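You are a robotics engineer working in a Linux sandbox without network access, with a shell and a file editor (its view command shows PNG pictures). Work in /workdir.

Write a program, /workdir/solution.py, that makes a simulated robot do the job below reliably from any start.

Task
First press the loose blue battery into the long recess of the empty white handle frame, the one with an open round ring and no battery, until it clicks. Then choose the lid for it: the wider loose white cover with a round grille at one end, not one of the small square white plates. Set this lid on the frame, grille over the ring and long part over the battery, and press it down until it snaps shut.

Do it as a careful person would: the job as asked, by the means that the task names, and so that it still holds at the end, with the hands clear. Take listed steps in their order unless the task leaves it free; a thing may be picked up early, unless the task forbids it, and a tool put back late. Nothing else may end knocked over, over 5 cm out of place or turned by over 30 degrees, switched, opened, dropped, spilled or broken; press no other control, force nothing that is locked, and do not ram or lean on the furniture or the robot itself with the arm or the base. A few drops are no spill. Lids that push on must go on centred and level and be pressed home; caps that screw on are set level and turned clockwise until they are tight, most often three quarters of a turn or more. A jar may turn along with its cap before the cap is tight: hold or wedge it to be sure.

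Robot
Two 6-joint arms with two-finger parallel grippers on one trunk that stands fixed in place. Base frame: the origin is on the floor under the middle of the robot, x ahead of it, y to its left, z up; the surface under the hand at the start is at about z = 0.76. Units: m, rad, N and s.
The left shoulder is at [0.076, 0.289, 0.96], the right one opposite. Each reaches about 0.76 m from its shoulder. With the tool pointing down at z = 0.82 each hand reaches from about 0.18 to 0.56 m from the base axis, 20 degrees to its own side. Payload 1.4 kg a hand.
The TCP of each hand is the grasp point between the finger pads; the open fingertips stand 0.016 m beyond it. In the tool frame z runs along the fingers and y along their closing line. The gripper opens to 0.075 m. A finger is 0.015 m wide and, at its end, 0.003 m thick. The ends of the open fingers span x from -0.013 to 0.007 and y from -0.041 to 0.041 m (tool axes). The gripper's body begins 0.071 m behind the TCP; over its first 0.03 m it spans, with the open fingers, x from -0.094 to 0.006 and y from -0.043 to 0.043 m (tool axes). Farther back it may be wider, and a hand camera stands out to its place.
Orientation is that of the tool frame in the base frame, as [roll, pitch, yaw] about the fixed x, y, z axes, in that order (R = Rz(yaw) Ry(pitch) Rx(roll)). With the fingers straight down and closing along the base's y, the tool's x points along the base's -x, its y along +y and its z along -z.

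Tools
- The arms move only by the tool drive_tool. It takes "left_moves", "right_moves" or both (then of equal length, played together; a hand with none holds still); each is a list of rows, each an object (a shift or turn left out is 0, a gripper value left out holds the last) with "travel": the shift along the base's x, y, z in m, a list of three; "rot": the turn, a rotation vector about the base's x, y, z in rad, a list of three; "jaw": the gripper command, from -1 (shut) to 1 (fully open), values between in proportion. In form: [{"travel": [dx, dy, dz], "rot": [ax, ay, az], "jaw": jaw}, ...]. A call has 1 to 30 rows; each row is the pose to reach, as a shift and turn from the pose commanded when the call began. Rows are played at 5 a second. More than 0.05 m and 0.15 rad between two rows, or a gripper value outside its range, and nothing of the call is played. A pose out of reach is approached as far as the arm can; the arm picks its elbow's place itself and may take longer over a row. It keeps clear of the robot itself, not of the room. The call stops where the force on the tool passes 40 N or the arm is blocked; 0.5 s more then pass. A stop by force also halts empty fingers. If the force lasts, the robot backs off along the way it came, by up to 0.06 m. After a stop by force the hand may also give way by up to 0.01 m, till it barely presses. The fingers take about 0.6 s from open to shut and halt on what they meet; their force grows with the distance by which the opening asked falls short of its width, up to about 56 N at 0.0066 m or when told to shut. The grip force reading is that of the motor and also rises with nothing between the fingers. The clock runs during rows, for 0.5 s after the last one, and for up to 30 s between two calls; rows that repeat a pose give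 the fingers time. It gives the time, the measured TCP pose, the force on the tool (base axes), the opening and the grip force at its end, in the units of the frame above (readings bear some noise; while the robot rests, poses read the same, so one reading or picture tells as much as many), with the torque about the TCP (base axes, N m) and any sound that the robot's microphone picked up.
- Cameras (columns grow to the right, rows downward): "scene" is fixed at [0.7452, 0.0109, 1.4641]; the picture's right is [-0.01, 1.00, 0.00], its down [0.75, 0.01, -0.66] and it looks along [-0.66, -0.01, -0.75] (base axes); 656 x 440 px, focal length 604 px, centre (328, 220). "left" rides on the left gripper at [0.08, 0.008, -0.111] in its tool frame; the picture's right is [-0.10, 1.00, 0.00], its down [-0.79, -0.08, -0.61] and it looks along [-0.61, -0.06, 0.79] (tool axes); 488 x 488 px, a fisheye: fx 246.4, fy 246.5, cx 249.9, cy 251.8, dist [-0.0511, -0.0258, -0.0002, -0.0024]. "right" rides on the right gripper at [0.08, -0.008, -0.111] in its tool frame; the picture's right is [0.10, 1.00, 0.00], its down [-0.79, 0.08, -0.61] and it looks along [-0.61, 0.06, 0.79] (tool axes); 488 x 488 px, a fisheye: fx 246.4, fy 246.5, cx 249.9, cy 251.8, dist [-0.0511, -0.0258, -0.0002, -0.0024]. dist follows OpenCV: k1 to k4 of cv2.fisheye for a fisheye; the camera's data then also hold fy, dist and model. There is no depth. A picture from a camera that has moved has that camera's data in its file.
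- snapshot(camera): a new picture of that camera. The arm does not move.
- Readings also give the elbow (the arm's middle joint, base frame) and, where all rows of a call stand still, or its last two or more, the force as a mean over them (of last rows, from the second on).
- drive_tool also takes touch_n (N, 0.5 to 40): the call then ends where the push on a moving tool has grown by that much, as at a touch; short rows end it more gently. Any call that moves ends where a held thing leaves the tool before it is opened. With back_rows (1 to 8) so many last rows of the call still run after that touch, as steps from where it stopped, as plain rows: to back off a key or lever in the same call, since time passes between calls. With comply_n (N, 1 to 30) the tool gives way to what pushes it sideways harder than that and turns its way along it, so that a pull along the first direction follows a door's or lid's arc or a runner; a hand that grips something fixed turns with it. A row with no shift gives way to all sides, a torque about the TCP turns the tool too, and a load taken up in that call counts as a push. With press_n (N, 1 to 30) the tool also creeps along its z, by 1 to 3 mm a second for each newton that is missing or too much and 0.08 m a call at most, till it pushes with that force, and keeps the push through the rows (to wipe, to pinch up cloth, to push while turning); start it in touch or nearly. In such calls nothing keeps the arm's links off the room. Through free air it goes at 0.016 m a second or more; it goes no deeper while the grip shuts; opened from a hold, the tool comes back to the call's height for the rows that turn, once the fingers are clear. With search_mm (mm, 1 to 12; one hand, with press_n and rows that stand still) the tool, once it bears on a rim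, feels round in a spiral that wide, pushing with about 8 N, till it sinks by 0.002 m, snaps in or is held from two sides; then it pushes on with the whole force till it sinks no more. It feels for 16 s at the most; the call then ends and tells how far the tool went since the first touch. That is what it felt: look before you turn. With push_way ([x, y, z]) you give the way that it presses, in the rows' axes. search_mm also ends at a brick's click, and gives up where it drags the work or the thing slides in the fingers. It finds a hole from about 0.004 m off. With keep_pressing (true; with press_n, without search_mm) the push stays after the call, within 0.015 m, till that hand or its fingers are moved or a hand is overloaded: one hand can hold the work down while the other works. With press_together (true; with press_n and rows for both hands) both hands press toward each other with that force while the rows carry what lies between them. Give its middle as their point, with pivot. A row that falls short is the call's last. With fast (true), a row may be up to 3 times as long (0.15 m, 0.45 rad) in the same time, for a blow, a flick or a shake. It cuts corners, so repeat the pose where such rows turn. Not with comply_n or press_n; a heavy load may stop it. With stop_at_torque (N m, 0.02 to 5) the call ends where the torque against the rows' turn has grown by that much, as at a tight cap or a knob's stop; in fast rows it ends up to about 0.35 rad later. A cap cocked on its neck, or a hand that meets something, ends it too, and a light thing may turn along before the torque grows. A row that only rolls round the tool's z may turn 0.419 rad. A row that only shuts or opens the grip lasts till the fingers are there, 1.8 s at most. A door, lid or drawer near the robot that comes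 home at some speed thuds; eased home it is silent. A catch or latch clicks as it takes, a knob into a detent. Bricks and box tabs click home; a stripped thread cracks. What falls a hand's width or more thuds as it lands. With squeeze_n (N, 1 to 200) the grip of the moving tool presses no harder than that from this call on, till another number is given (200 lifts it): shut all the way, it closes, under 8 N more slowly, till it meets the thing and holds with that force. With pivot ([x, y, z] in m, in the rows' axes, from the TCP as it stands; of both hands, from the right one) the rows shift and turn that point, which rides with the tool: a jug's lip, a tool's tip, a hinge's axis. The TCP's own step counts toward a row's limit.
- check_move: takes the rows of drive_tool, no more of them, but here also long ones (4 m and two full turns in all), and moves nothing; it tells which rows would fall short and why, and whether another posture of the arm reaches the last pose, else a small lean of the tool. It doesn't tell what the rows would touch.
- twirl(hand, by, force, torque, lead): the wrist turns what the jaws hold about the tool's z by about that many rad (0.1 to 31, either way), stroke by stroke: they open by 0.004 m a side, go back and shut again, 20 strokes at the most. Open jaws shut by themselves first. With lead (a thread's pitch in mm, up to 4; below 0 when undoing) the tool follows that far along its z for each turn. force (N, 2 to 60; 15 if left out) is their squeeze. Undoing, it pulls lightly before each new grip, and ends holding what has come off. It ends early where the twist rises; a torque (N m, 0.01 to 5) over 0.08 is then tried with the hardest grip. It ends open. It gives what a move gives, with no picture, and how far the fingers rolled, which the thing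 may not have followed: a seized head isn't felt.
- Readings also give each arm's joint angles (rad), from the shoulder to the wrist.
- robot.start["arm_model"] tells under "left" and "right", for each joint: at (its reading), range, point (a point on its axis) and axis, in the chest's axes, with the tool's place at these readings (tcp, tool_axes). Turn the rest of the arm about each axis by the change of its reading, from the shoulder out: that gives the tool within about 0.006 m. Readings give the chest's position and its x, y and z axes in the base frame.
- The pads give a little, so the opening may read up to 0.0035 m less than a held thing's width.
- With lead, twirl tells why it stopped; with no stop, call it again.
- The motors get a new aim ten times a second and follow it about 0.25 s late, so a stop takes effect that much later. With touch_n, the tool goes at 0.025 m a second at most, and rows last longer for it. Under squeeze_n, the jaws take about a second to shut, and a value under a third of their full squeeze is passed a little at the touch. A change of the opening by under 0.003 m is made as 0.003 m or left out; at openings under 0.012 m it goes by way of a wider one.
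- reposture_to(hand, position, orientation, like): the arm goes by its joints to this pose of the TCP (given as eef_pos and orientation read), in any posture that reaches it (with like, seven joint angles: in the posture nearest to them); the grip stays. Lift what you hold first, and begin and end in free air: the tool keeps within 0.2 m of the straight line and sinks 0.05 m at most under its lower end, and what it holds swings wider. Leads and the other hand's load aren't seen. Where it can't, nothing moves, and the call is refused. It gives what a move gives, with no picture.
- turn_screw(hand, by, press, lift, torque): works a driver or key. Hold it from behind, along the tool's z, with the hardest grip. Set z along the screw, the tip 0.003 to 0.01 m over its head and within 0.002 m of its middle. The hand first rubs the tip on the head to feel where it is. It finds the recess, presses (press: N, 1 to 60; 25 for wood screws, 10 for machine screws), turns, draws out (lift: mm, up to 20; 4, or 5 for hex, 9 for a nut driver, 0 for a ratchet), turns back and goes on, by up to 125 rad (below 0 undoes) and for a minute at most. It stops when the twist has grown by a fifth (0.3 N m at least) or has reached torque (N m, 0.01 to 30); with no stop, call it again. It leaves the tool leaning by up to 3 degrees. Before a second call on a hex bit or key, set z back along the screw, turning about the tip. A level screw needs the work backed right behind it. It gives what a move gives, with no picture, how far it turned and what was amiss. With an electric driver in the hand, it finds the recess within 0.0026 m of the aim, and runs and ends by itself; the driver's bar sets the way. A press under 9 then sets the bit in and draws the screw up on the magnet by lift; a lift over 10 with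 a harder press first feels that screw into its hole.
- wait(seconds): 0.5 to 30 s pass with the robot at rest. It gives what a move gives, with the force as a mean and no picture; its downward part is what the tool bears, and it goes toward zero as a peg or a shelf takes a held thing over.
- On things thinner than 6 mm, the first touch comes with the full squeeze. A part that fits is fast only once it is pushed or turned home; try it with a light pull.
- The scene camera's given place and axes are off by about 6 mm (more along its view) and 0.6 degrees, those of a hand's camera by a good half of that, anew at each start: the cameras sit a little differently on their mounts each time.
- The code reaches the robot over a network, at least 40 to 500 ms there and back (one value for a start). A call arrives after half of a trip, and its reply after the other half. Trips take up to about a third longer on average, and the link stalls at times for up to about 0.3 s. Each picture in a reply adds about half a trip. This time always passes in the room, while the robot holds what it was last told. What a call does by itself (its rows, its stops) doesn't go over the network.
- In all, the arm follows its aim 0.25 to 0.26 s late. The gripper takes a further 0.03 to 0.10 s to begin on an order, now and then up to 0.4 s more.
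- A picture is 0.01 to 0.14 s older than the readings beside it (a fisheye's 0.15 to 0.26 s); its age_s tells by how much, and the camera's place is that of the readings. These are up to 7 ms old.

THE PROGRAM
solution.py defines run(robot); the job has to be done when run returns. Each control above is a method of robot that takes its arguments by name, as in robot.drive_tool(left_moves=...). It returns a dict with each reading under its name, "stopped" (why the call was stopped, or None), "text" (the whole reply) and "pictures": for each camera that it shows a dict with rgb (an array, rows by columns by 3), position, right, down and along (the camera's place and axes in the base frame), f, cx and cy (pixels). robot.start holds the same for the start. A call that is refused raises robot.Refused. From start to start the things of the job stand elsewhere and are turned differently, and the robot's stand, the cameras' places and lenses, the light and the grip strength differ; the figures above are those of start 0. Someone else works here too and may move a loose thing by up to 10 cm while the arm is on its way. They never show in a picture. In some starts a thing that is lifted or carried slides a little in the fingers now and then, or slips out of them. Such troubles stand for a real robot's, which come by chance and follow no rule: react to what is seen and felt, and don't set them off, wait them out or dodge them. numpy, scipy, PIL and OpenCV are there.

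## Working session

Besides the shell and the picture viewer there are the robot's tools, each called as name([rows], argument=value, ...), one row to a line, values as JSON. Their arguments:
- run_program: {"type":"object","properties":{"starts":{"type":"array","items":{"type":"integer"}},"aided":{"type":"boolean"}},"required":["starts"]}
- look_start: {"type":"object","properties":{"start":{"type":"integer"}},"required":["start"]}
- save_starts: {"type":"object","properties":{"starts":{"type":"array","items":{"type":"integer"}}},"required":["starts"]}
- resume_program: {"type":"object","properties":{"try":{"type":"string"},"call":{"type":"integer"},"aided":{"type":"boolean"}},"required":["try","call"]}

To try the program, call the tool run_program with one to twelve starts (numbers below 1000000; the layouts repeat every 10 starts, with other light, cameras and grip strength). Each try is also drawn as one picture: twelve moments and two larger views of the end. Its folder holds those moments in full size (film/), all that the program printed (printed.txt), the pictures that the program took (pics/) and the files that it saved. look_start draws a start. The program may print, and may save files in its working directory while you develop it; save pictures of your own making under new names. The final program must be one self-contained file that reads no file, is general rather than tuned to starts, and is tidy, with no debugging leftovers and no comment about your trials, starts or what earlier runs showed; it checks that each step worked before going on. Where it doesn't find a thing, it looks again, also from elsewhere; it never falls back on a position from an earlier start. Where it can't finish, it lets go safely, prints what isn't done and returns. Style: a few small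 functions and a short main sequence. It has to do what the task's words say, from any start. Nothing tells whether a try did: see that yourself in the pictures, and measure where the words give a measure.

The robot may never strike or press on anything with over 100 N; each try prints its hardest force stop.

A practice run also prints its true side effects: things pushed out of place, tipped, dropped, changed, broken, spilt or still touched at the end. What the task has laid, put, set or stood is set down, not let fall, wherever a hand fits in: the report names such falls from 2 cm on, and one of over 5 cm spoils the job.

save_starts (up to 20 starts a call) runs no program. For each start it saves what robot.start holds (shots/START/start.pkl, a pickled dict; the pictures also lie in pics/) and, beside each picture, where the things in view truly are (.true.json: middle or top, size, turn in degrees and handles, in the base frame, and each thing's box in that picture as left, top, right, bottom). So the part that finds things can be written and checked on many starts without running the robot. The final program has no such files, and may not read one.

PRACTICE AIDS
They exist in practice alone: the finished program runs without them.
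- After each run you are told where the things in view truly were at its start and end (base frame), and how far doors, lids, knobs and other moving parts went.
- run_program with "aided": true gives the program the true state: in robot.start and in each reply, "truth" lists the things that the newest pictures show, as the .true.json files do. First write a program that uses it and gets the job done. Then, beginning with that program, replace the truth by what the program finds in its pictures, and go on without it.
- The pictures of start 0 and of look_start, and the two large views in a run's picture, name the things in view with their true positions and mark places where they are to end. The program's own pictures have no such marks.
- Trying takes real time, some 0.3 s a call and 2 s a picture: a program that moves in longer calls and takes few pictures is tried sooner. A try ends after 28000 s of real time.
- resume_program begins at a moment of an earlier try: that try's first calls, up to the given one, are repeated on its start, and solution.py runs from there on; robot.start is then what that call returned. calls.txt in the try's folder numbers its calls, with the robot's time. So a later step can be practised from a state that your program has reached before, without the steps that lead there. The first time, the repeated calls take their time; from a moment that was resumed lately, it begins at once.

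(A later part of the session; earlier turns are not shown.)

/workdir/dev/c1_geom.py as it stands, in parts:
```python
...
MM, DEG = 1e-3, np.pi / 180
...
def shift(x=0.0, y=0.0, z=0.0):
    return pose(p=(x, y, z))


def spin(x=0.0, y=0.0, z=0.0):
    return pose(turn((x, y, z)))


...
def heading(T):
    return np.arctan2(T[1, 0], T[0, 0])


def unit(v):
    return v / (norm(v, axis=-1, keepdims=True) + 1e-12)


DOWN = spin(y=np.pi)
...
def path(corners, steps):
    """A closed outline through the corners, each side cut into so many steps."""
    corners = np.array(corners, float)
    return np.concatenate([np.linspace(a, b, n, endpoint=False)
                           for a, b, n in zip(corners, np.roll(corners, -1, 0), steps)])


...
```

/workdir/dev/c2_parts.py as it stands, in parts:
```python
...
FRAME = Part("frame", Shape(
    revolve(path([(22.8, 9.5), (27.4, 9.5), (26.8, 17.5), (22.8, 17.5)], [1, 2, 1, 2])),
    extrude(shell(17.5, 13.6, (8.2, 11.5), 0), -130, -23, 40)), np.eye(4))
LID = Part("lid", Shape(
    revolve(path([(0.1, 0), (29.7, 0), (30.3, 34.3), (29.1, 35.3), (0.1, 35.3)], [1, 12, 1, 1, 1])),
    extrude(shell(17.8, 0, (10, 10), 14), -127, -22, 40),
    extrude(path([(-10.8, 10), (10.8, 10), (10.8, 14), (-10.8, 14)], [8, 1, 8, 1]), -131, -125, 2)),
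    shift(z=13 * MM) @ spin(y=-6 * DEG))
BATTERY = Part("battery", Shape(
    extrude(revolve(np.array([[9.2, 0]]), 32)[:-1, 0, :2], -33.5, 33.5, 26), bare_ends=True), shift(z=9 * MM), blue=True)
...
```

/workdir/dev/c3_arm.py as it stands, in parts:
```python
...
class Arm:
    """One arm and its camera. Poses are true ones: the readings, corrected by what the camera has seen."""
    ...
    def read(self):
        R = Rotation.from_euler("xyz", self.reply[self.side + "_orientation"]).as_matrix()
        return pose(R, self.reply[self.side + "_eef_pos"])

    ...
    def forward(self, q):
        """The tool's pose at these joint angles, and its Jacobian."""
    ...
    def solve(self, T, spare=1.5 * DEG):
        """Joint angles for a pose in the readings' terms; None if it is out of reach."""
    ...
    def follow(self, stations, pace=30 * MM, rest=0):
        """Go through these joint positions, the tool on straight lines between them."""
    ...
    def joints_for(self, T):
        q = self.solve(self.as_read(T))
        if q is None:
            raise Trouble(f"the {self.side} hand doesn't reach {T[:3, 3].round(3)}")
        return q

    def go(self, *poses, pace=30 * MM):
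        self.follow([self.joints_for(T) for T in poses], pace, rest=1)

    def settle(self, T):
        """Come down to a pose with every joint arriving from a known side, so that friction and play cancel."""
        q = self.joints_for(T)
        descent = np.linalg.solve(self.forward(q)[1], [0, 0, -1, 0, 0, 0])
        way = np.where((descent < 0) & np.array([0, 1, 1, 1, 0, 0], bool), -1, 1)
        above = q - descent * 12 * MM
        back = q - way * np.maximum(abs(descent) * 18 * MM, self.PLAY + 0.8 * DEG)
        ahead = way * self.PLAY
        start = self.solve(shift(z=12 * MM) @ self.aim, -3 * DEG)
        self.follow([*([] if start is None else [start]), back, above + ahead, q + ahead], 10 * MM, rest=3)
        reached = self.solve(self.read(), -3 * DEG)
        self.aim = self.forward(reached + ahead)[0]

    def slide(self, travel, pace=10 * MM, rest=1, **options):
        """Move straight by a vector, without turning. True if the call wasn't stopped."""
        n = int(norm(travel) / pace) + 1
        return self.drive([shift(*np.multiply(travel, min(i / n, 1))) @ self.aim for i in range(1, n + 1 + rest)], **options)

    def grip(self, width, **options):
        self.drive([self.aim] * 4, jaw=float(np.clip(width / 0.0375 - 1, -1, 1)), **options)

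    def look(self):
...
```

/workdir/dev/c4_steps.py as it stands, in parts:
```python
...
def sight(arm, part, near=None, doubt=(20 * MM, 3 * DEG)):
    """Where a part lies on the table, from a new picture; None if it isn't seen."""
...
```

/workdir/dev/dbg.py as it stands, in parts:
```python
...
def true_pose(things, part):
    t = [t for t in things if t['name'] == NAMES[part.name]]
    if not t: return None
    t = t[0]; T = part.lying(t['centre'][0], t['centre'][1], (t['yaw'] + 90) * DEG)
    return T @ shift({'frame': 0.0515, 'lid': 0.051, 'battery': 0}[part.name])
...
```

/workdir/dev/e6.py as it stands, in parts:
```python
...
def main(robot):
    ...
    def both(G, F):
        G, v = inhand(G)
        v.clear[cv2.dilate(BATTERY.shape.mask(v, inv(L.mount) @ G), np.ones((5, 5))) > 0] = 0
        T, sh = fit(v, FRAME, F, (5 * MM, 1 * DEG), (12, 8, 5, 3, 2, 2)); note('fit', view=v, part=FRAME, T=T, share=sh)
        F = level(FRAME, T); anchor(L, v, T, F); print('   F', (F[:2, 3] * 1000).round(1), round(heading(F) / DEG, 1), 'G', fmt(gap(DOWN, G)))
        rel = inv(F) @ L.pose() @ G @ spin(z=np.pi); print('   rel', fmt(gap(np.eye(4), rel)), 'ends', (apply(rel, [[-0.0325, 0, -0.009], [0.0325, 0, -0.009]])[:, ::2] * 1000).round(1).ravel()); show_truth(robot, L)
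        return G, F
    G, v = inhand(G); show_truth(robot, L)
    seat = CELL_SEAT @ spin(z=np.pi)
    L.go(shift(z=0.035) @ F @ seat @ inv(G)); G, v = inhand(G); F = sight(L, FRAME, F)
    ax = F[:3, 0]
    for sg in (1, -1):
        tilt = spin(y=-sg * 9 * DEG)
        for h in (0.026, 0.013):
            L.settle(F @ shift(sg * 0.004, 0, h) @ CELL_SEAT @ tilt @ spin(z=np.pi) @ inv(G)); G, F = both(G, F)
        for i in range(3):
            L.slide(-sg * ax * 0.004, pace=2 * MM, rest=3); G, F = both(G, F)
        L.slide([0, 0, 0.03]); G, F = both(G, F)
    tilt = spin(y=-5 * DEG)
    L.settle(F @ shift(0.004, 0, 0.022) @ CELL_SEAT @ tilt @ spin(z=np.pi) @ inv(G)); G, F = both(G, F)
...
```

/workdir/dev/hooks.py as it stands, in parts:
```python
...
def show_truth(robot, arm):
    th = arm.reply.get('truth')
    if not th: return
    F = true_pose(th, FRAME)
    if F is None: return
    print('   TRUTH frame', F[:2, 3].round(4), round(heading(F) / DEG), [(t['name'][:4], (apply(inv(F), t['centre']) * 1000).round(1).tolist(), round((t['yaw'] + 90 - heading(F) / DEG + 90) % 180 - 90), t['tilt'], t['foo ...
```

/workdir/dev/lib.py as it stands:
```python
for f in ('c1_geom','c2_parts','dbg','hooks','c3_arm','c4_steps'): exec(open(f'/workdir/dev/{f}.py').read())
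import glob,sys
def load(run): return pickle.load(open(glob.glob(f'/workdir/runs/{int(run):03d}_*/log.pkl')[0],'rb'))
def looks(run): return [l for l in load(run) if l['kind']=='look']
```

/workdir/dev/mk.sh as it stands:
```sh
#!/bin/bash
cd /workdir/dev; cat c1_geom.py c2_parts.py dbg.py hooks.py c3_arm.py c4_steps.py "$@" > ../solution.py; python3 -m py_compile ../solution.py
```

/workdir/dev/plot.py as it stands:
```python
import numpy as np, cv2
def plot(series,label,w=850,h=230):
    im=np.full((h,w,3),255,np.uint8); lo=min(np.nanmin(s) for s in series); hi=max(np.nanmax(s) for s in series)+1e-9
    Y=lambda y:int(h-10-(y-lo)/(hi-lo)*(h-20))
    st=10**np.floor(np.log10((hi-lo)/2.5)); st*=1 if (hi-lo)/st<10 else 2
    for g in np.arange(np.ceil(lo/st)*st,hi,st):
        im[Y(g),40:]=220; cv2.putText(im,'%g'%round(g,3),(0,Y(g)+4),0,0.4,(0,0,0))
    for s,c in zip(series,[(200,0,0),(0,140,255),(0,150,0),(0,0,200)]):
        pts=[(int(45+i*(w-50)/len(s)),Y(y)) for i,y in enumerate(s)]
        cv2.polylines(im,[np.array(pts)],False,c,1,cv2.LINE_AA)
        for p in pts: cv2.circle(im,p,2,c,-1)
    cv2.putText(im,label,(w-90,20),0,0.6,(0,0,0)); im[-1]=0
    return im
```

run_program(starts=[14], aided=true)

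```text
start 14: the program ran to its end; ended at 84 s after 57 calls; force stops 0; side effects: frame is still touched; cell s1 is still touched; picture: runs/011_start14/film.png
truly, at the start (base frame, m): handle frame middle [0.255, 0.049, 0.771], turned 83.0 degrees; battery cell middle [0.335, 0.17, 0.769], turned 90.0 degrees; rear shell middle [0.387, -0.2, 0.779], turned 90.0 degrees; screw tray middle [0.619, 0.028, 0.773], turned 94.0 degrees; screw tray middle [0.638, 0.115, 0.773], turned 96.0 degrees; vane wheel middle [0.438, 0.47, 0.783], turned to 0.0 degrees (shut 0.0, open 360.0); motor lead middle [0.555, -0.392, 0.775]
truly, at the end (base frame, m): handle frame middle [0.244, 0.05, 0.771], turned 83.0 degrees; battery cell middle [0.279, 0.045, 0.779], turned 82.0 degrees; rear shell middle [0.387, -0.2, 0.779], turned 90.0 degrees; screw tray middle [0.619, 0.028, 0.773], turned 94.0 degrees; motor lead middle [0.555, -0.392, 0.775]; screw tray middle [0.638, 0.115, 0.773], turned 96.0 degrees; fan rotor middle [0.588, -0.422, 0.793], turned to 0.0 degrees (shut 0.0, open 360.0); motor housing middle [0.588, -0.422, 0.773], turned -135.0 degrees; driver bit middle [0.623, 0.315, 0.778], turned to 0.0 degrees (shut 0.0, open 360.0)
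truly, parts that move: vane wheel turns from 0 (shut) to 360 (open) degrees: 0 at the start, 0 to 0 on the way, 0 at the end; fan rotor turns from 0 (shut) to 360 (open) degrees: 0 at the start, 0 to 0 on the way, 0 at the end; fan button slides from 0 (shut) to 1 (open) mm: -0 at the start, -0 to -0 on the way, -0 at the end; driver bit turns from 0 (shut) to 360 (open) degrees: 0 at the start, 0 to 0 on the way, 0 at the end
3.1  51.2] 174.1 G [   0.5   -0.4   11.3 mm |  -0.0   0.9  -0.2 deg]
   rel [ -87.3    2.7   21.2 mm |  -0.2  -4.9  -0.4 deg] ends [-118.9    9.5  -54.1   15. ]
   TRUTH frame [0.1919 0.0573] 173 [('batt', [-86.1, 2.8, 22.0], -1, 5, [0.77, 0.794])]
  t  71.4 l n5 p[281.6  39.9 790.9] off[  -2.2   -2.7    6.0 mm |  -0.8  -0.1   0.0 deg] F[-4.1, 2.1, 2.2] w0.0169  
   F [193.6  50.7] 174.1 G [   0.5   -0.2   11.1 mm |  -0.0   0.9  -0.6 deg]
   rel [ -87.5    1.8   20.4 mm |  -0.4  -5.2   0.0 deg] ends [-119.     8.5  -54.3   14.3]
   TRUTH frame [0.1919 0.0573] 173 [('batt', [-87.0, 1.7, 21.0], -1, 5, [0.769, 0.793])]
  t  73.8 l n5 p[282.4  40.  790.6] off[  -3.5   -2.4   10.2 mm |  -0.7   0.7   0.0 deg] F[-4.4, 2.3, 4.6] w0.0169  
   F [194.1  50.9] 174.0 G [   0.4   -0.2   11.1 mm |  -0.0   0.9  -0.7 deg]
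   rel [ -87.6    1.7   19.7 mm |  -0.4  -6.2   0.3 deg] ends [-118.9    7.3  -54.3   14.3]
   TRUTH frame [0.1919 0.0573] 173 [('batt', [-87.0, 1.7, 20.0], -1, 6, [0.768, 0.793])]
  t  76.3 l n5 p[282.9  39.9 789.8] off[  -5.0   -2.2   14.2 mm |  -0.8   1.3   0.2 deg] F[-3.5, 3.4, 5.8] w0.0169  
   F [194.3  50.7] 174.1 G [   0.5   -0.3   11.1 mm |  -0.0   1.0  -0.4 deg]
   rel [ -87.6    1.8   19.2 mm |  -0.1  -7.0   0.0 deg] ends [-118.8    6.3  -54.2   14.2]
   TRUTH frame [0.1919 0.0573] 173 [('batt', [-87.0, 1.7, 20.0], -1, 7, [0.767, 0.793])]
  t  78.7 l n5 p[283.1  40.1 789.4] off[  -6.8   -1.9   18.4 mm |  -1.0   1.8   0.2 deg] F[-3.3, 2.0, 8.3] w0.0169  
   F [194.3  50.8] 174.1 G [   0.4   -0.4   11.1 mm |  -0.0   0.8  -0.1 deg]
   rel [ -87.9    1.9   18.1 mm |   0.6  -7.9  -0.4 deg] ends [-118.9    4.7  -54.5   13.6]
   TRUTH frame [0.1919 0.0573] 173 [('batt', [-87.0, 1.7, 20.0], -1, 7, [0.767, 0.793])]
  t  81.2 l n5 p[283.9  40.1 788.5] off[  -8.3   -1.8   22.9 mm |  -0.8   2.3   0.2 deg] F[-4.2, 2.6, 9.4] w0.0169  
   F [194.6  50.7] 174.1 G [   0.2   -0.3   11.1 mm |  -0.0   0.5  -0.3 deg]
   rel [ -88.2    1.8   16.7 mm |   0.9  -8.8  -0.2 deg] ends [-119.     2.9  -54.7   12.8]
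   TRUTH frame [0.1919 0.0573] 173 [('batt', [-87.0, 1.7, 19.0], -1, 8, [0.766, 0.793])]
  t  83.5 l n5 p[284.5  40.  787.3] off[  -9.9   -1.8   27.5 mm |  -1.0   2.8   0.0 deg] F[-4.4, 1.6, 12.0] w0.0169  
   F [194.7  50.6] 174.0 G [   0.3   -0.4   10.9 mm |  -0.0   0.5  -0.2 deg]
   rel [ -88.4    1.7   16.6 mm |   1.5  -9.7  -0.5 deg] ends [-118.9    2.3  -54.8   13.2]
   TRUTH frame [0.1929 0.0573] 173 [('batt', [-87.0, 1.7, 19.0], -1, 8, [0.766, 0.793])]
```

```bash
cd /workdir; cut -c1-220 runs/011_start14/printed.txt | sed 's/off\[.*deg\] F/F/; s/ G \[/ G[/' | tail -n +8 | head -84
```

```text
   sight battery 1.00 [   0.0    0.0    2.1 mm |   0.0   0.1  -0.0 deg] moved[  -1.2   -1.3    0.0 mm |   0.0   0.0   0.2 deg]
  t  16.2 l n10 p[339.4 168.3 781.9] F[-0.7, 1.9, 3.5] w0.0400  
  t  18.1 l n4 p[339.3 166.9 781.7] F[-1.2, 1.6, 2.8] w0.0169  
  t  20.7 l n8 p[334.  169.4 811.1] F[-0.3, 0.9, -3.1] w0.0169  
   TRUTH frame [0.2039 0.0553] 173 []
  t  23.4 l n6 p[297.2  44.2 817.8] F[-2.3, 3.4, 0.2] w0.0169  
   sight frame 0.90 [  -0.2   -0.2    7.0 mm |  -1.5   1.5   0.0 deg] moved[  -2.8   -3.0    0.0 mm |   0.0   0.0  -0.3 deg]
  t  27.5 l n11 p[290.9  39.9 806.6] F[0.7, 0.7, 0.8] w0.0169  
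   F [203.6  49. ] 174.2 G[  -0.0   -0.3   11.8 mm |  -0.0   0.5  -0.9 deg]
   rel [ -86.3    0.3   35.3 mm |   0.2  -9.4  -0.1 deg] ends [-116.9   21.1  -52.8   31.7]
   TRUTH frame [0.2039 0.0553] 173 [('batt', [-85.7, -0.2, 38.0], -1, 9, [0.784, 0.812])]
  t  30.9 l n10 p[287.2  39.3 796. ] F[0.9, 0.5, 1.2] w0.0169  
   F [203.7  48.8] 174.1 G[   0.2   -0.3   11.3 mm |  -0.0   0.6  -0.8 deg]
   rel [ -82.2    1.0   23.7 mm |   0.2  -9.7   0.3 deg] ends [-112.7    9.4  -48.7   20.3]
   TRUTH frame [0.2039 0.0553] 173 [('batt', [-80.8, 0.4, 27.0], 0, 9, [0.773, 0.801])]
  t  33.5 l n6 p[287.5  40.4 792.5] F[-2.2, 3.2, 0.5] w0.0169  
   F [204.2  49.4] 174.1 G[   0.4   -0.3   11.0 mm |  -0.0   0.7  -0.7 deg]
   rel [ -81.7    0.7   21.5 mm |   0.1 -10.1   0.1 deg] ends [-112.1    6.9  -48.1   18.3]
   TRUTH frame [0.2039 0.0553] 173 [('batt', [-80.8, 0.4, 24.0], 0, 9, [0.77, 0.798])]
  t  36.2 l n6 p[291.9  38.3 793.1] F[-4.0, 2.2, 0.5] w0.0169  
   F [205.   49.7] 174.4 G[   0.2   -0.1   11.5 mm |  -0.0   0.7  -1.2 deg]
   rel [ -85.6    2.9   21.5 mm |   0.4 -10.1   0.5 deg] ends [-116.1    7.   -52.1   18.4]
   TRUTH frame [0.2039 0.0553] 173 [('batt', [-84.1, 3.0, 25.0], 0, 9, [0.771, 0.799])]
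  t  38.8 l n6 p[295.4  38.1 792.5] F[-3.0, 2.3, -0.2] w0.0169  
   F [204.9  49.9] 174.3 G[  -0.0   -0.1   11.8 mm |  -0.0   0.4  -1.3 deg]
   rel [ -89.3    2.9   21.4 mm |   0.4  -9.6   0.7 deg] ends [-119.8    7.1  -55.8   18. ]
   TRUTH frame [0.2039 0.0553] 173 [('batt', [-88.1, 2.6, 25.0], 0, 9, [0.771, 0.799])]
  t  41.3 l n5 p[293.8  40.9 814.4] F[-0.5, -0.3, -2.5] w0.0169  
   F [205.2  50.4] 174.3 G[  -0.2   -0.4   12.0 mm |  -0.0   0.2  -0.5 deg]
   rel [ -87.2    0.9   42.0 mm |  -0.3 -10.6  -0.1 deg] ends [-117.5   27.2  -53.6   39.1]
   TRUTH frame [0.2039 0.0553] 173 [('batt', [-85.9, 0.8, 46.0], 0, 10, [0.791, 0.82])]
  t  45.3 l n13 p[292.   43.1 809.5] F[-0.6, 1.3, 0.8] w0.0169  
   F [206.   46.3] 174.3 G[   0.2   -0.5   11.8 mm |   0.0   0.0   0.2 deg]
   rel [ -87.2   -4.7   37.7 mm |  -0.4   9.5  -0.9 deg] ends [-120.7   34.1  -56.6   23.4]
   TRUTH frame [0.2039 0.0553] 173 [('batt', [-85.1, -5.1, 40.0], 0, 9, [0.785, 0.814])]
  t  48.8 l n10 p[294.9  37.9 796.3] F[0.6, -0.8, 0.5] w0.0169  
   F [205.6  45.7] 174.3 G[   0.8   -0.4   10.6 mm |   0.0   1.2   0.0 deg]
   rel [ -90.4   -0.6   26.2 mm |   0.2   8.3  -0.2 deg] ends [-123.9   22.   -59.6   12.6]
   TRUTH frame [0.2039 0.0553] 173 [('batt', [-89.7, -0.7, 26.0], 0, 9, [0.772, 0.801])]
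  t  51.3 l n6 p[290.2  38.6 794. ] F[1.1, 0.8, 1.5] w0.0169  
   F [204.8  46. ] 174.3 G[   1.4   -0.5   10.0 mm |   0.0   1.7   0.2 deg]
   rel [ -86.0   -0.6   23.9 mm |  -0.2   7.4  -0.0 deg] ends [-119.4   19.2  -55.    10.7]
   TRUTH frame [0.2039 0.0553] 173 [('batt', [-84.6, -1.0, 24.0], 1, 9, [0.77, 0.798])]
  t  54.0 l n6 p[286.5  39.5 792.1] F[2.0, -1.7, 0.0] w0.0169  
   F [200.7  46.5] 174.3 G[   1.5   -0.4    9.8 mm |   0.0   1.7   0.2 deg]
   rel [ -86.1   -1.2   22.2 mm |  -0.4   7.3  -0.0 deg] ends [-119.5   17.4  -55.     9.2]
   TRUTH frame [0.1989 0.0563] 173 [('batt', [-85.6, -1.2, 22.0], 1, 9, [0.768, 0.796])]
  t  56.7 l n6 p[281.5  41.2 790. ] F[3.3, -1.0, -2.7] w0.0169  
   F [195.2  47.4] 174.2 G[   1.4   -0.3    9.8 mm |  -0.0   1.6  -0.1 deg]
   rel [ -86.6   -2.4   19.7 mm |  -0.7   6.9   0.3 deg] ends [-120.    14.7  -55.4    6.9]
   TRUTH frame [0.1939 0.0573] 173 [('batt', [-85.5, -2.2, 19.0], 0, 8, [0.766, 0.793])]
  t  59.2 l n5 p[278.5  43.1 816.2] F[-0.2, 1.3, -4.0] w0.0169  
   F [194.3  48.4] 174.1 G[   0.4   -0.4   11.3 mm |   0.0   0.5   0.0 deg]
   rel [ -85.5   -3.1   43.9 mm |  -1.1   7.8   0.3 deg] ends [-118.9   39.4  -54.5   30.6]
   TRUTH frame [0.1919 0.0573] 173 [('batt', [-84.4, -3.0, 46.0], 0, 8, [0.792, 0.819])]
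  t  63.0 l n12 p[277.7  40.4 805.5] F[0.6, -0.6, 1.2] w0.0169  
   F [192.3  50.3] 173.9 G[   0.2   -0.3   11.5 mm |  -0.0   0.7  -0.4 deg]
   rel [ -84.6    1.1   36.9 mm |  -0.5  -4.9   1.0 deg] ends [-116.2   25.2  -51.5   30.7]
   TRUTH frame [0.1919 0.0573] 173 [('batt', [-83.9, 1.1, 38.0], 1, 5, [0.786, 0.81])]
  t  66.5 l n10 p[275.   41.5 795.9] F[-0.2, 0.0, 1.4] w0.0169  
   F [192.2  50. ] 173.7 G[   0.8   -0.3   10.8 mm |  -0.0   1.2  -0.2 deg]
   rel [ -81.7   -0.2   24.9 mm |  -0.0  -5.2  -0.2 deg] ends [-113.3   13.   -48.6   18.9]
   TRUTH frame [0.1919 0.0573] 173 [('batt', [-81.6, -0.7, 26.0], -1, 5, [0.774, 0.798])]
  t  68.9 l n5 p[281.   39.9 792. ] F[-3.1, 2.7, 1.0] w0.0169  
   F [193.1  51.2] 174.1 G[   0.5   -0.4   11.3 mm |  -0.0   0.9  -0.2 deg]
   rel [ -87.3    2.7   21.2 mm |  -0.2  -4.9  -0.4 deg] ends [-118.9    9.5  -54.1   15. ]
   TRUTH frame [0.1919 0.0573] 173 [('batt', [-86.1, 2.8, 22.0], -1, 5, [0.77, 0.794])]
  t  71.4 l n5 p[281.6  39.9 790.9] F[-4.1, 2.1, 2.2] w0.0169  
   F [193.6  50.7] 174.1 G[   0.5   -0.2   11.1 mm |  -0.0   0.9  -0.6 deg]
   rel [ -87.5    1.8   20.4 mm |  -0.4  -5.2   0.0 deg] ends [-119.     8.5  -54.3   14.3]
   TRUTH frame [0.1919 0.0573] 173 [('batt', [-87.0, 1.7, 21.0], -1, 5, [0.769, 0.793])]
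  t  73.8 l n5 p[282.4  40.  790.6] F[-4.4, 2.3, 4.6] w0.0169  
   F [194.1  50.9] 174.0 G[   0.4   -0.2   11.1 mm |  -0.0   0.9  -0.7 deg]
   rel [ -87.6    1.7   19.7 mm |  -0.4  -6.2   0.3 deg] ends [-118.9    7.3  -54.3   14.3]
   TRUTH frame [0.1919 0.0573] 173 [('batt', [-87.0, 1.7, 20.0], -1, 6, [0.768, 0.793])]
  t  76.3 l n5 p[282.9  39.9 789.8] F[-3.5, 3.4, 5.8] w0.0169  
   F [194.3  50.7] 174.1 G[   0.5   -0.3   11.1 mm |  -0.0   1.0  -0.4 deg]
   rel [ -87.6    1.8   19.2 mm |  -0.1  -7.0   0.0 deg] ends [-118.8    6.3  -54.2   14.2]
   TRUTH frame [0.1919 0.0573] 173 [('batt', [-87.0, 1.7, 20.0], -1, 7, [0.767, 0.793])]
  t  78.7 l n5 p[283.1  40.1 789.4] F[-3.3, 2.0, 8.3] w0.0169  
   F [194.3  50.8] 174.1 G[   0.4   -0.4   11.1 mm |  -0.0   0.8  -0.1 deg]
   rel [ -87.9    1.9   18.1 mm |   0.6  -7.9  -0.4 deg] ends [-118.9    4.7  -54.5   13.6]
   TRUTH frame [0.1919 0.0573] 173 [('batt', [-87.0, 1.7, 20.0], -1, 7, [0.767, 0.793])]
  t  81.2 l n5 p[283.9  40.1 788.5] F[-4.2, 2.6, 9.4] w0.0169  
```

```bash
cd /workdir; python3 - <<'E'
s=open('/workdir/dev/c3_arm.py').read()
a=s.index('    def settle'); b=s.index('    def slide')
s=s[:a]+'''    def settle(self, T, way=(0, 0, -1), run_up=12 * MM):
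        """Come to a pose along a direction, each joint from a known side, so that its friction cancels."""
        q = self.joints_for(T)
        rate = np.linalg.solve(self.forward(q)[1], [*way, 0, 0, 0])
        side = np.where(rate * run_up < -0.05 * DEG, -1, 1)
        back = q - side * np.maximum(abs(rate) * (run_up + 6 * MM), self.PLAY + 0.8 * DEG)
        lead = side * self.PLAY
        self.follow([back, q - rate * run_up + lead, q + lead], 10 * MM, rest=3)

'''+s[b:]
open('/workdir/dev/c3_arm.py','w').write(s)
s=open('/workdir/dev/e6.py').read()
a=s.index('    for sg in (1, -1)')
s=s[:a]+'''    tilt = spin(y=-6 * DEG); way = -ax * np.cos(30 * DEG) + [0, 0, -np.sin(30 * DEG)]
    mid = lambda: F @ shift(-0.087, 0, 0.0245) @ tilt @ spin(z=np.pi) @ inv(G)
    for i in range(3):
        L.settle(shift(*-way * 0.014) @ mid(), way); G, F = both(G, F)
    for i in range(8):
        L.slide(way * 0.004, pace=3 * MM, rest=3); G, F = both(G, F)
    L.grip(0.023); L.slide([0, 0, 0.03]); L.look(); show_truth(robot, L); F = sight(L, FRAME, F)
    L.grip(0)
    top = F @ shift(-0.0865, 0, 0.02) @ spin(z=np.pi) @ DOWN @ shift(-0.004, 0, -0.016)
    for i in range(2):
        L.settle(shift(z=0.012) @ top); F = sight(L, FRAME, F)
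    L.slide([0, 0, -0.012], rest=3); L.look(); show_truth(robot, L)
    for i in range(7):
        L.slide([0, 0, -0.008], pace=4 * MM, rest=3); L.look(); show_truth(robot, L)
    L.slide([0, 0, 0.1]); L.grip(0.06); L.look(); show_truth(robot, L)
'''
s=s.replace("L.go(shift(z=0.035) @ F @ seat @ inv(G))","L.go(shift(z=0.04) @ F @ seat @ inv(G))")
open('/workdir/dev/e8.py','w').write(s)
E
dev/mk.sh e8.py
```

```text
(no output)
```

run_program(starts=[14], aided=true)

```text
start 14: the program ran to its end; ended at 93 s after 65 calls; force stops 0; side effects: none; picture: runs/012_start14/film.png
truly, at the start (base frame, m): handle frame middle [0.255, 0.049, 0.771], turned 83.0 degrees; battery cell middle [0.335, 0.17, 0.769], turned 90.0 degrees; rear shell middle [0.387, -0.2, 0.779], turned 90.0 degrees; screw tray middle [0.619, 0.028, 0.773], turned 94.0 degrees; screw tray middle [0.638, 0.115, 0.773], turned 96.0 degrees; vane wheel middle [0.438, 0.47, 0.783], turned to 0.0 degrees (shut 0.0, open 360.0); motor lead middle [0.555, -0.392, 0.775]
truly, at the end (base frame, m): handle frame middle [0.265, 0.039, 0.771], turned 85.0 degrees; battery cell middle [0.341, 0.141, 0.769], turned 60.0 degrees; rear shell middle [0.387, -0.2, 0.779], turned 90.0 degrees; screw tray middle [0.619, 0.028, 0.773], turned 94.0 degrees; motor lead middle [0.555, -0.392, 0.775]; screw tray middle [0.638, 0.115, 0.773], turned 96.0 degrees; fan rotor middle [0.588, -0.422, 0.793], turned to 0.0 degrees (shut 0.0, open 360.0); motor housing middle [0.588, -0.422, 0.773], turned -135.0 degrees; driver bit middle [0.623, 0.315, 0.778], turned to 0.0 degrees (shut 0.0, open 360.0); vane wheel middle [0.438, 0.47, 0.783], turned to 0.0 degrees (shut 0.0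, open 360.0)
truly, parts that move: vane wheel turns from 0 (shut) to 360 (open) degrees: 0 at the start, 0 to 0 on the way, 0 at the end; fan rotor turns from 0 (shut) to 360 (open) degrees: 0 at the start, 0 to 0 on the way, 0 at the end; fan button slides from 0 (shut) to 1 (open) mm: -0 at the start, -0 to -0 on the way, -0 at the end; driver bit turns from 0 (shut) to 360 (open) degrees: 0 at the start, 0 to 0 on the way, 0 at the end
] off[  -2.9   -0.4   -4.9 mm |   0.5   0.6   0.3 deg] F[-0.7, 0.2, -1.5] w0.0169  
  t  63.7 l n11 p[305.1  40.2 806. ] off[   2.0   -2.2    4.6 mm |  -0.6  -0.3  -0.1 deg] F[0.4, -1.2, 1.2] w0.0169  
   sight frame 0.90 [  -0.2   -0.1  -19.3 mm |  -0.8   1.1   0.0 deg] moved[  -1.8   -9.0    0.0 mm |   0.0   0.0   1.7 deg]
  t  66.6 l n8 p[304.4  41.1 805.8] off[   1.8   -1.5    4.3 mm |  -0.6  -0.5   0.0 deg] F[0.3, -0.4, 1.6] w0.0169  
   sight frame 0.91 [   0.3   -0.0   -1.8 mm |  -0.3  -1.7  -0.0 deg] moved[  -1.1   -1.0    0.0 mm |   0.0   0.0   0.3 deg]
  t  69.0 l n5 p[305.4  40.8 793.3] off[   1.6   -1.6    4.8 mm |  -0.6  -0.4  -0.1 deg] F[0.9, 0.2, 2.4] w0.0169  
   TRUTH frame [0.2126 0.0466] 176 [('batt', [-89.0, -8.6, 22.0], -3, 2, [0.772, 0.792])]
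  t  71.6 l n6 p[305.7  40.7 792.9] off[   1.9   -1.7   12.4 mm |  -0.6  -0.5   0.0 deg] F[-1.6, 0.9, 6.4] w0.0169  
   TRUTH frame [0.2126 0.0456] 176 [('batt', [-90.0, -8.7, 22.0], -3, 2, [0.772, 0.792])]
  t  74.0 l n6 p[305.9  40.4 792.1] off[   2.1   -2.0   19.6 mm |  -0.7  -0.5  -0.0 deg] F[-1.0, 0.7, 9.9] w0.0169  
   TRUTH frame [0.2127 0.0465] 175 [('batt', [-89.8, -9.4, 22.0], -2, 2, [0.772, 0.792])]
  t  76.7 l n6 p[305.8  39.7 791.4] off[   2.0   -2.7   26.9 mm |  -0.9  -0.6   0.1 deg] F[-0.8, 1.7, 13.6] w0.0169  
   TRUTH frame [0.2137 0.0465] 175 [('batt', [-88.9, -8.3, 22.0], -1, 3, [0.771, 0.792])]
  t  79.3 l n6 p[306.2  39.1 790.8] off[   2.4   -3.3   34.3 mm |  -0.8  -0.3   0.1 deg] F[-4.1, 3.7, 17.1] w0.0169  
   TRUTH frame [0.2137 0.0465] 175 [('batt', [-88.9, -8.3, 21.0], -1, 3, [0.771, 0.792])]
  t  81.9 l n6 p[305.9  38.3 789.8] off[   2.1   -4.1   41.3 mm |  -1.0  -0.3   0.0 deg] F[-4.0, 3.9, 21.9] w0.0169  
   TRUTH frame [0.2137 0.0455] 175 [('batt', [-88.9, -8.3, 21.0], -1, 4, [0.77, 0.792])]
  t  84.5 l n6 p[306.2  37.6 789.4] off[   2.4   -4.8   48.9 mm |  -1.0  -0.1  -0.1 deg] F[-4.6, 5.7, 26.2] w0.0169  
   TRUTH frame [0.2137 0.0445] 175 [('batt', [-88.8, -9.3, 21.0], -1, 4, [0.77, 0.792])]
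  t  86.9 l n6 p[306.6  37.  788.7] off[   2.8   -5.4   56.2 mm |  -1.4   0.6  -0.0 deg] F[-2.6, 4.7, 29.6] w0.0169  
   TRUTH frame [0.2147 0.0435] 175 [('batt', [-88.8, -9.3, 21.0], -1, 5, [0.77, 0.792])]
  t  90.7 l n12 p[301.4  44.2 826. ] off[  -2.4    1.8   -6.5 mm |   0.3   1.1  -0.1 deg] F[1.6, 0.1, -2.7] w0.0169  
  t  92.5 l n4 p[302.   43.5 827. ] off[  -1.8    1.1   -5.5 mm |   0.1   0.9  -0.1 deg] F[0.8, -0.7, -2.0] w0.0598  
   TRUTH frame [0.2137 0.0435] 175 []
```

```bash
cd /workdir; cut -c1-220 runs/012_start14/printed.txt | sed 's/off\[.*deg\] F/F/; s/ G \[/ G[/' | tail -n +14 | head -62
```

```text
   sight frame 0.90 [  -0.2   -0.2    7.0 mm |  -1.4   1.7   0.0 deg] moved[  -2.9   -2.8    0.0 mm |   0.0   0.0  -0.4 deg]
  t  26.2 l n10 p[281.2  42.7 801.1] F[-4.0, 2.0, 0.5] w0.0169  
   F [204.8  50. ] 174.3 G[  -0.2    0.2   11.0 mm |   0.0  -0.1  -1.5 deg]
   rel [ -76.1   -0.5   28.9 mm |  -0.3  -6.1   1.3 deg] ends [-107.5   16.5  -42.9   23.4]
   TRUTH frame [0.2039 0.0553] 173 [('batt', [-74.6, -0.8, 31.0], 0, 7, [0.779, 0.804])]
  t  29.6 l n10 p[280.2  42.5 800. ] F[-3.2, 1.1, 0.6] w0.0169  
   F [204.8  49.9] 174.4 G[  -0.2   -0.4   11.6 mm |  -0.0   0.7  -0.1 deg]
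   rel [ -74.7    0.4   28.6 mm |  -0.4  -7.3  -1.4 deg] ends [-105.8   15.5  -41.3   23.8]
   TRUTH frame [0.2039 0.0553] 173 [('batt', [-73.6, -0.7, 32.0], -1, 7, [0.779, 0.805])]
  t  33.1 l n10 p[279.7  43.2 801.3] F[-3.8, 2.5, 0.4] w0.0169  
   F [205.   49.7] 174.4 G[  -0.2   -0.3   11.3 mm |  -0.0   0.6  -0.3 deg]
   rel [ -74.1   -0.6   29.9 mm |  -0.4  -6.0   0.4 deg] ends [-105.5   17.5  -40.9   24.3]
   TRUTH frame [0.2039 0.0553] 173 [('batt', [-72.5, -1.6, 33.0], 0, 6, [0.781, 0.805])]
  t  35.6 l n5 p[283.7  42.8 799.4] F[-2.0, 2.0, 0.2] w0.0169  
   F [205.3  49.7] 174.3 G[   0.2   -0.1   11.1 mm |  -0.0   0.9  -0.8 deg]
   rel [ -77.3   -0.9   29.0 mm |  -0.5  -5.8   0.9 deg] ends [-108.8   16.8  -44.1   23.3]
   TRUTH frame [0.2039 0.0553] 173 [('batt', [-76.6, -1.1, 31.0], 0, 6, [0.779, 0.803])]
  t  38.0 l n5 p[285.9  42.7 797.1] F[-3.2, 2.7, 0.4] w0.0169  
   F [205.1  49.6] 174.2 G[   0.2   -0.3   11.1 mm |  -0.0   0.8  -0.3 deg]
   rel [ -79.7   -1.1   26.8 mm |  -0.6  -5.4   0.5 deg] ends [-111.2   14.7  -46.5   20.9]
   TRUTH frame [0.2039 0.0553] 173 [('batt', [-79.5, -1.4, 28.0], 0, 6, [0.776, 0.801])]
  t  40.5 l n5 p[289.5  42.2 796.7] F[-3.9, 2.2, 0.2] w0.0169  
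   F [205.   49.2] 174.3 G[   0.4   -0.4   10.9 mm |   0.0   1.0   0.1 deg]
   rel [ -83.4   -1.0   26.9 mm |  -0.5  -5.2   0.2 deg] ends [-115.    15.   -50.3   20.9]
   TRUTH frame [0.2039 0.0553] 173 [('batt', [-82.5, -1.8, 27.0], 0, 6, [0.775, 0.799])]
  t  43.1 l n5 p[293.7  42.2 796.1] F[-4.1, 2.6, 0.1] w0.0169  
   F [205.1  49.2] 174.3 G[   0.4   -0.4   10.8 mm |  -0.0   1.2  -0.0 deg]
   rel [ -87.6   -1.6   25.9 mm |  -0.8  -5.2   0.3 deg] ends [-119.1   13.9  -54.4   19.9]
   TRUTH frame [0.2039 0.0553] 173 [('batt', [-87.5, -2.4, 26.0], 0, 6, [0.773, 0.798])]
  t  45.5 l n5 p[295.5  42.3 794.5] F[-3.7, 1.0, -0.5] w0.0169  
   F [206.3  49.3] 174.2 G[   0.4   -0.3   10.8 mm |  -0.0   1.0  -0.2 deg]
   rel [ -88.3   -2.0   23.4 mm |  -0.7  -5.6   0.4 deg] ends [-119.8   11.3  -55.1   17.5]
   TRUTH frame [0.2049 0.0553] 173 [('batt', [-88.5, -2.5, 23.0], 0, 6, [0.771, 0.796])]
  t  48.0 l n5 p[299.1  41.4 791.7] F[-3.4, 1.7, 0.3] w0.0169  
   F [210.1  48.7] 174.2 G[   0.2   -0.2   11.0 mm |  -0.0   0.8  -0.3 deg]
   rel [ -88.3   -1.6   20.7 mm |  -0.6  -5.5   0.6 deg] ends [-119.8    8.6  -55.1   14.9]
   TRUTH frame [0.2089 0.0543] 173 [('batt', [-87.5, -2.4, 21.0], 0, 6, [0.769, 0.794])]
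  t  50.3 l n5 p[301.4  42.1 790.3] F[-4.5, 1.8, 0.9] w0.0169  
   F [212.1  48.6] 174.2 G[   0.3   -0.4   11.0 mm |   0.0   1.1   0.0 deg]
   rel [ -88.2   -2.3   19.2 mm |  -0.7  -6.3   0.2 deg] ends [-119.5    6.7  -54.9   13.8]
   TRUTH frame [0.2109 0.0543] 173 [('batt', [-87.4, -3.4, 20.0], 0, 6, [0.767, 0.792])]
  t  52.7 l n5 p[302.   41.9 790.1] F[-4.7, 2.3, 1.5] w0.0169  
   F [212.6  48.3] 174.3 G[   0.2   -0.5   11.0 mm |   0.0   0.9   0.2 deg]
   rel [ -88.3   -2.2   19.4 mm |  -1.0  -6.5  -0.1 deg] ends [-119.6    6.8  -55.    14.1]
   TRUTH frame [0.2109 0.0543] 173 [('batt', [-87.4, -3.4, 20.0], 0, 7, [0.767, 0.793])]
  t  56.0 l n4 p[300.9  41.4 790.6] F[-0.8, -0.6, 0.7] w0.0191  
  t  57.8 l n5 p[305.   42.8 808.9] F[1.0, -0.5, -2.5] w0.0191  
   TRUTH frame [0.2149 0.0553] 173 [('batt', [-86.6, -1.3, 37.0], -1, 5, [0.785, 0.809])]
   sight frame 0.95 [   0.0   -0.2   20.2 mm |  -1.4  -0.3  -0.0 deg] moved[   3.0    0.6    0.0 mm |   0.0   0.0   0.5 deg]
  t  60.6 l n4 p[306.1  42.  790.7] F[-0.7, 0.2, -1.5] w0.0169  
  t  63.7 l n11 p[305.1  40.2 806. ] F[0.4, -1.2, 1.2] w0.0169  
   sight frame 0.90 [  -0.2   -0.1  -19.3 mm |  -0.8   1.1   0.0 deg] moved[  -1.8   -9.0    0.0 mm |   0.0   0.0   1.7 deg]
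  t  66.6 l n8 p[304.4  41.1 805.8] F[0.3, -0.4, 1.6] w0.0169  
   sight frame 0.91 [   0.3   -0.0   -1.8 mm |  -0.3  -1.7  -0.0 deg] moved[  -1.1   -1.0    0.0 mm |   0.0   0.0   0.3 deg]
  t  69.0 l n5 p[305.4  40.8 793.3] F[0.9, 0.2, 2.4] w0.0169  
   TRUTH frame [0.2126 0.0466] 176 [('batt', [-89.0, -8.6, 22.0], -3, 2, [0.772, 0.792])]
  t  71.6 l n6 p[305.7  40.7 792.9] F[-1.6, 0.9, 6.4] w0.0169  
   TRUTH frame [0.2126 0.0456] 176 [('batt', [-90.0, -8.7, 22.0], -3, 2, [0.772, 0.792])]
  t  74.0 l n6 p[305.9  40.4 792.1] F[-1.0, 0.7, 9.9] w0.0169  
   TRUTH frame [0.2127 0.0465] 175 [('batt', [-89.8, -9.4, 22.0], -2, 2, [0.772, 0.792])]
  t  76.7 l n6 p[305.8  39.7 791.4] F[-0.8, 1.7, 13.6] w0.0169  
   TRUTH frame [0.2137 0.0465] 175 [('batt', [-88.9, -8.3, 22.0], -1, 3, [0.771, 0.792])]
```

```bash
cd /workdir; python3 - <<'E'
import sys; sys.path.insert(0,'dev')
from plot import *
exec(open('/workdir/dev/lib.py').read())
cols=[]
for r in ('010_start4','010_start13'):
    a=np.load(f'runs/{r}/ramp.npy')[:70]*180/np.pi
    Lg=[l for l in pickle.load(open(f'runs/{r}/log.pkl','rb')) if l['kind']=='drive'][1:]
    q=np.array([l['reply']['left_joint angles'] for l in Lg])[:,Arm.JOINTS]/DEG
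    q=q-(q-a[:,6:]).mean(0)
    print((q-a[:,6:]).std(0))
    cols.append(np.vstack([plot([a[:,j],q[:,j],a[:,j]-q[:,j]],'j%d'%j,w=900,h=170) for j in range(6)]))
cv2.imwrite('pics/m0.png',np.hstack(cols))
E
```

```text
[0.03849765 0.05010667 0.06800419 0.07159669 0.05042531 0.05107176]
[0.04106382 0.05193098 0.07383263 0.0603974  0.04832298 0.04828611]
```

View /workdir/pics/m0.png

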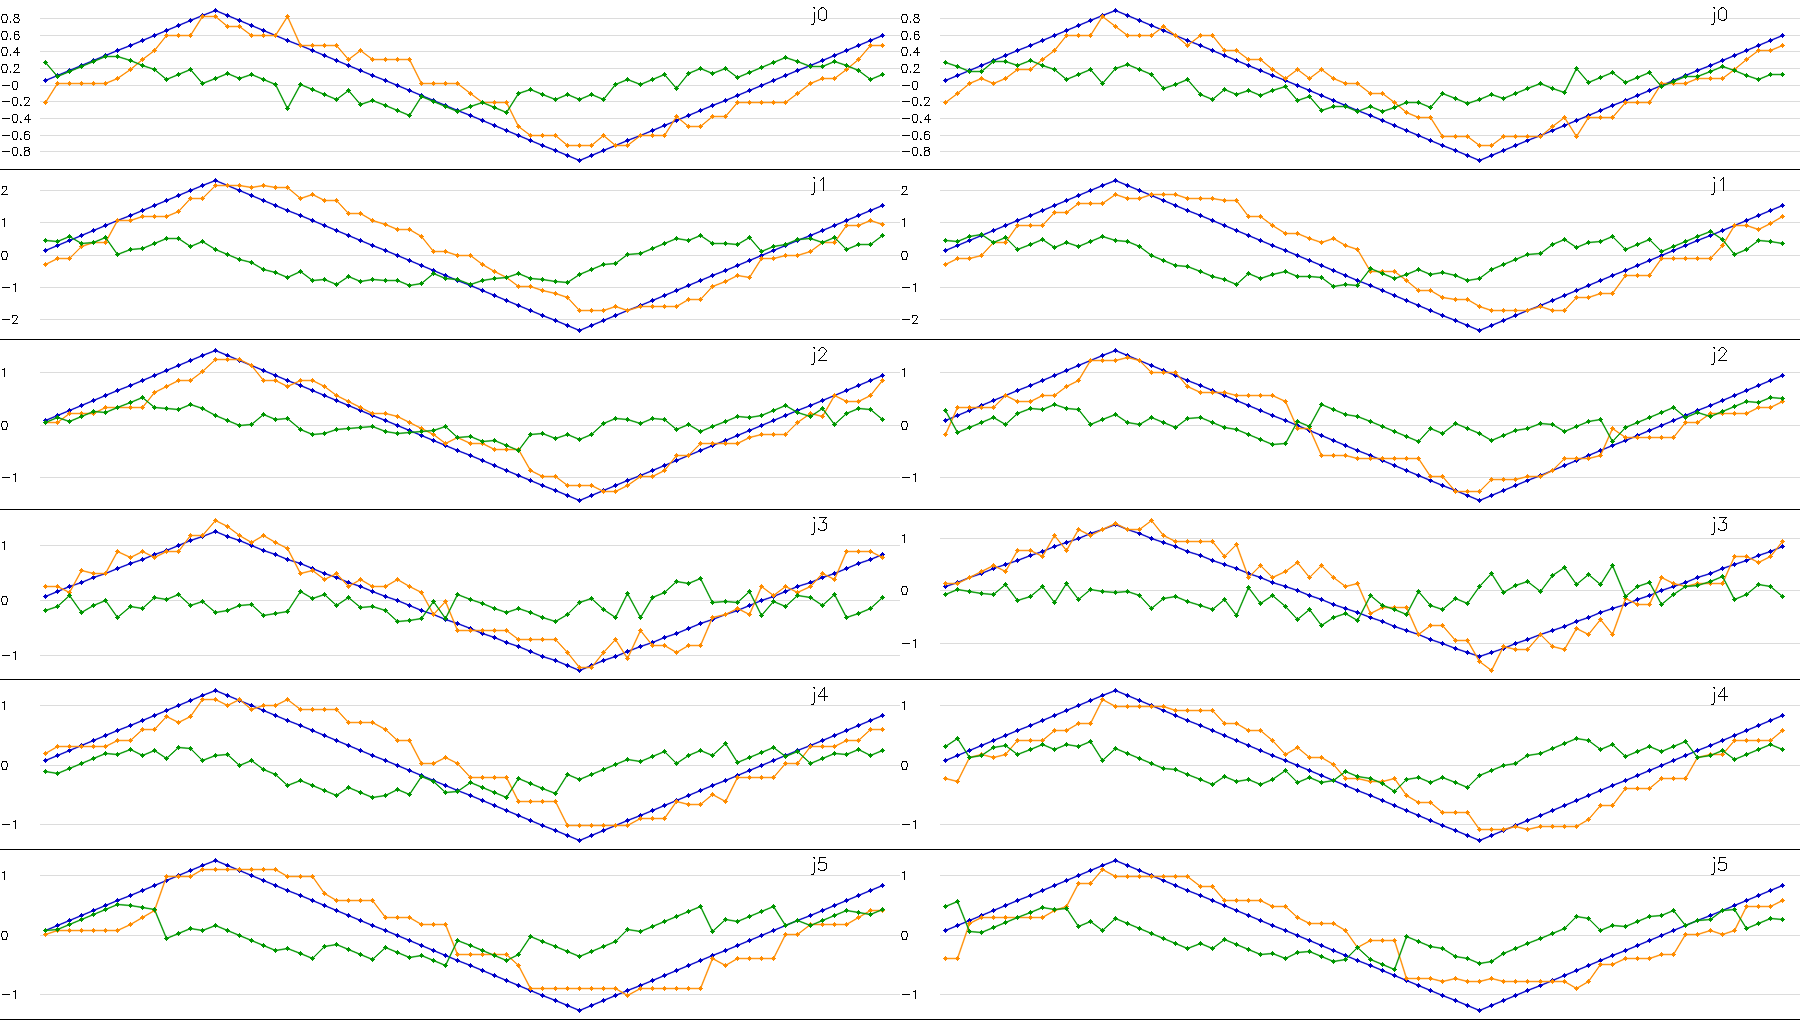

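```bash
cd /workdir; cat > dev/t13.py <<'E'
exec(open('/workdir/dev/lib.py').read())
class Rb: pass
for s in range(10):
    r=Rb(); r.start=pickle.load(open(f'/workdir/shots/{s}/start.pkl','rb'))
    L,R=Arm(r,'left'),Arm(r,'right')
    th={}
    for f in glob.glob(f'/workdir/shots/{s}/pics/*.true.json'):
        t=json.load(open(f)); t=t if isinstance(t,list) else t.get('things',t)
        for a in t: th[a['name']]=a
    th=list(th.values()); F,B,D=(true_pose(th,p) for p in (FRAME,BATTERY,LID))
    if s==0: print((L.limits/DEG).round(0))
    def margin(arm,T):
        # how far outward the pose may go, and joint margin
        q=arm.solve(T,0)
        if q is None: return '  --  '
        m=np.minimum(q-arm.limits[:,0],arm.limits[:,1]-q)/DEG
        d=unit((T[:3,3]-arm.points[0])*[1,1,0]); e=0
        while e<90 and arm.solve(shift(*d*(e+10)*MM)@T,0) is not None: e+=10
        return 'j%d:%3d/%2d'%(m.argmin(),m.min(),e)
    out='%d h%4d '%(s,heading(F)/DEG)
    for arm in (L,R):
        out+=' | '+arm.side[0]+' cell '+' '.join(margin(arm,F@shift(-.087,0,.04)@spin(y=-8*DEG)@spin(z=a)@shift(z=.012)@DOWN) for a in (0,np.pi))
        out+=' lid '+' '.join(margin(arm,F@shift(0,0,.075)@spin(z=a)@DOWN) for a in (np.pi/2,-np.pi/2))
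    out+=' pickL '+' '.join(margin(R,D@shift(0,0,.035)@spin(z=a)@DOWN) for a in (np.pi/2,-np.pi/2))
    print(out)
E
python3 dev/t13.py
```

```text
[[-148.  173.]
 [ -88.  118.]
 [   2.  175.]
 [ -88.   88.]
 [   2.  178.]
 [-118.  118.]]
0 h -12  | l cell j3: 42/90   --   lid   --   j3: 12/10 | r cell j3: 47/90 j5:  8/90 lid j3: 28/70   --   pickL j5: 17/90 j3: 41/90
1 h  40  | l cell j5: 22/90 j3: 41/90 lid   --   j3: 35/90 | r cell j3: 52/90   --   lid j3: 29/80 j5: 20/90 pickL j5: 18/90 j3: 36/90
2 h  99  | l cell   --   j3:  8/10 lid j5: 19/90 j3: 39/90 | r cell j2: 41/90 j5:  0/ 0 lid   --   j3: 41/90 pickL j5:  8/90 j3: 39/90
3 h 180  | l cell   --   j3:  8/10 lid j3: 31/90   --   | r cell   --   j3:  6/ 0 lid   --   j3: 31/90 pickL j5: 17/90 j3: 41/90
4 h 173  | l cell   --   j3: 33/90 lid j3: 43/90   --   | r cell j5:  3/90 j3: 27/70 lid   --   j3: 31/90 pickL j5: 17/90 j3: 41/90
5 h  77  | l cell   --   j3: 29/80 lid   --   j3: 36/90 | r cell j3: 44/90   --   lid j5: 10/50 j3: 13/10 pickL j5:  8/90 j3: 39/90
6 h  70  | l cell   --   j3: 18/30 lid   --   j3: 28/70 | r cell j3: 50/90   --   lid j5: 11/90 j3: 26/60 pickL j5: 27/90 j3: 38/90
7 h -75  | l cell j3: 51/90   --   lid j3: 28/70 j5: 19/90 | r cell   --   j3: 32/90 lid j3: 41/90   --   pickL j5: 26/90 j3: 43/90
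8 h 154  | l cell   --   j3: 16/30 lid j3: 42/90 j5: 23/90 | r cell j5: 12/30 j3: 10/10 lid   --   j3:  8/ 0 pickL j5: 11/90 j3: 34/90
9 h 117  | l cell   --   j3:  3/ 0 lid j5: 19/90 j3: 38/90 | r cell j3: 43/90 j5: 23/90 lid   --   j3: 27/60 pickL j5: 17/90 j3: 41/90
```

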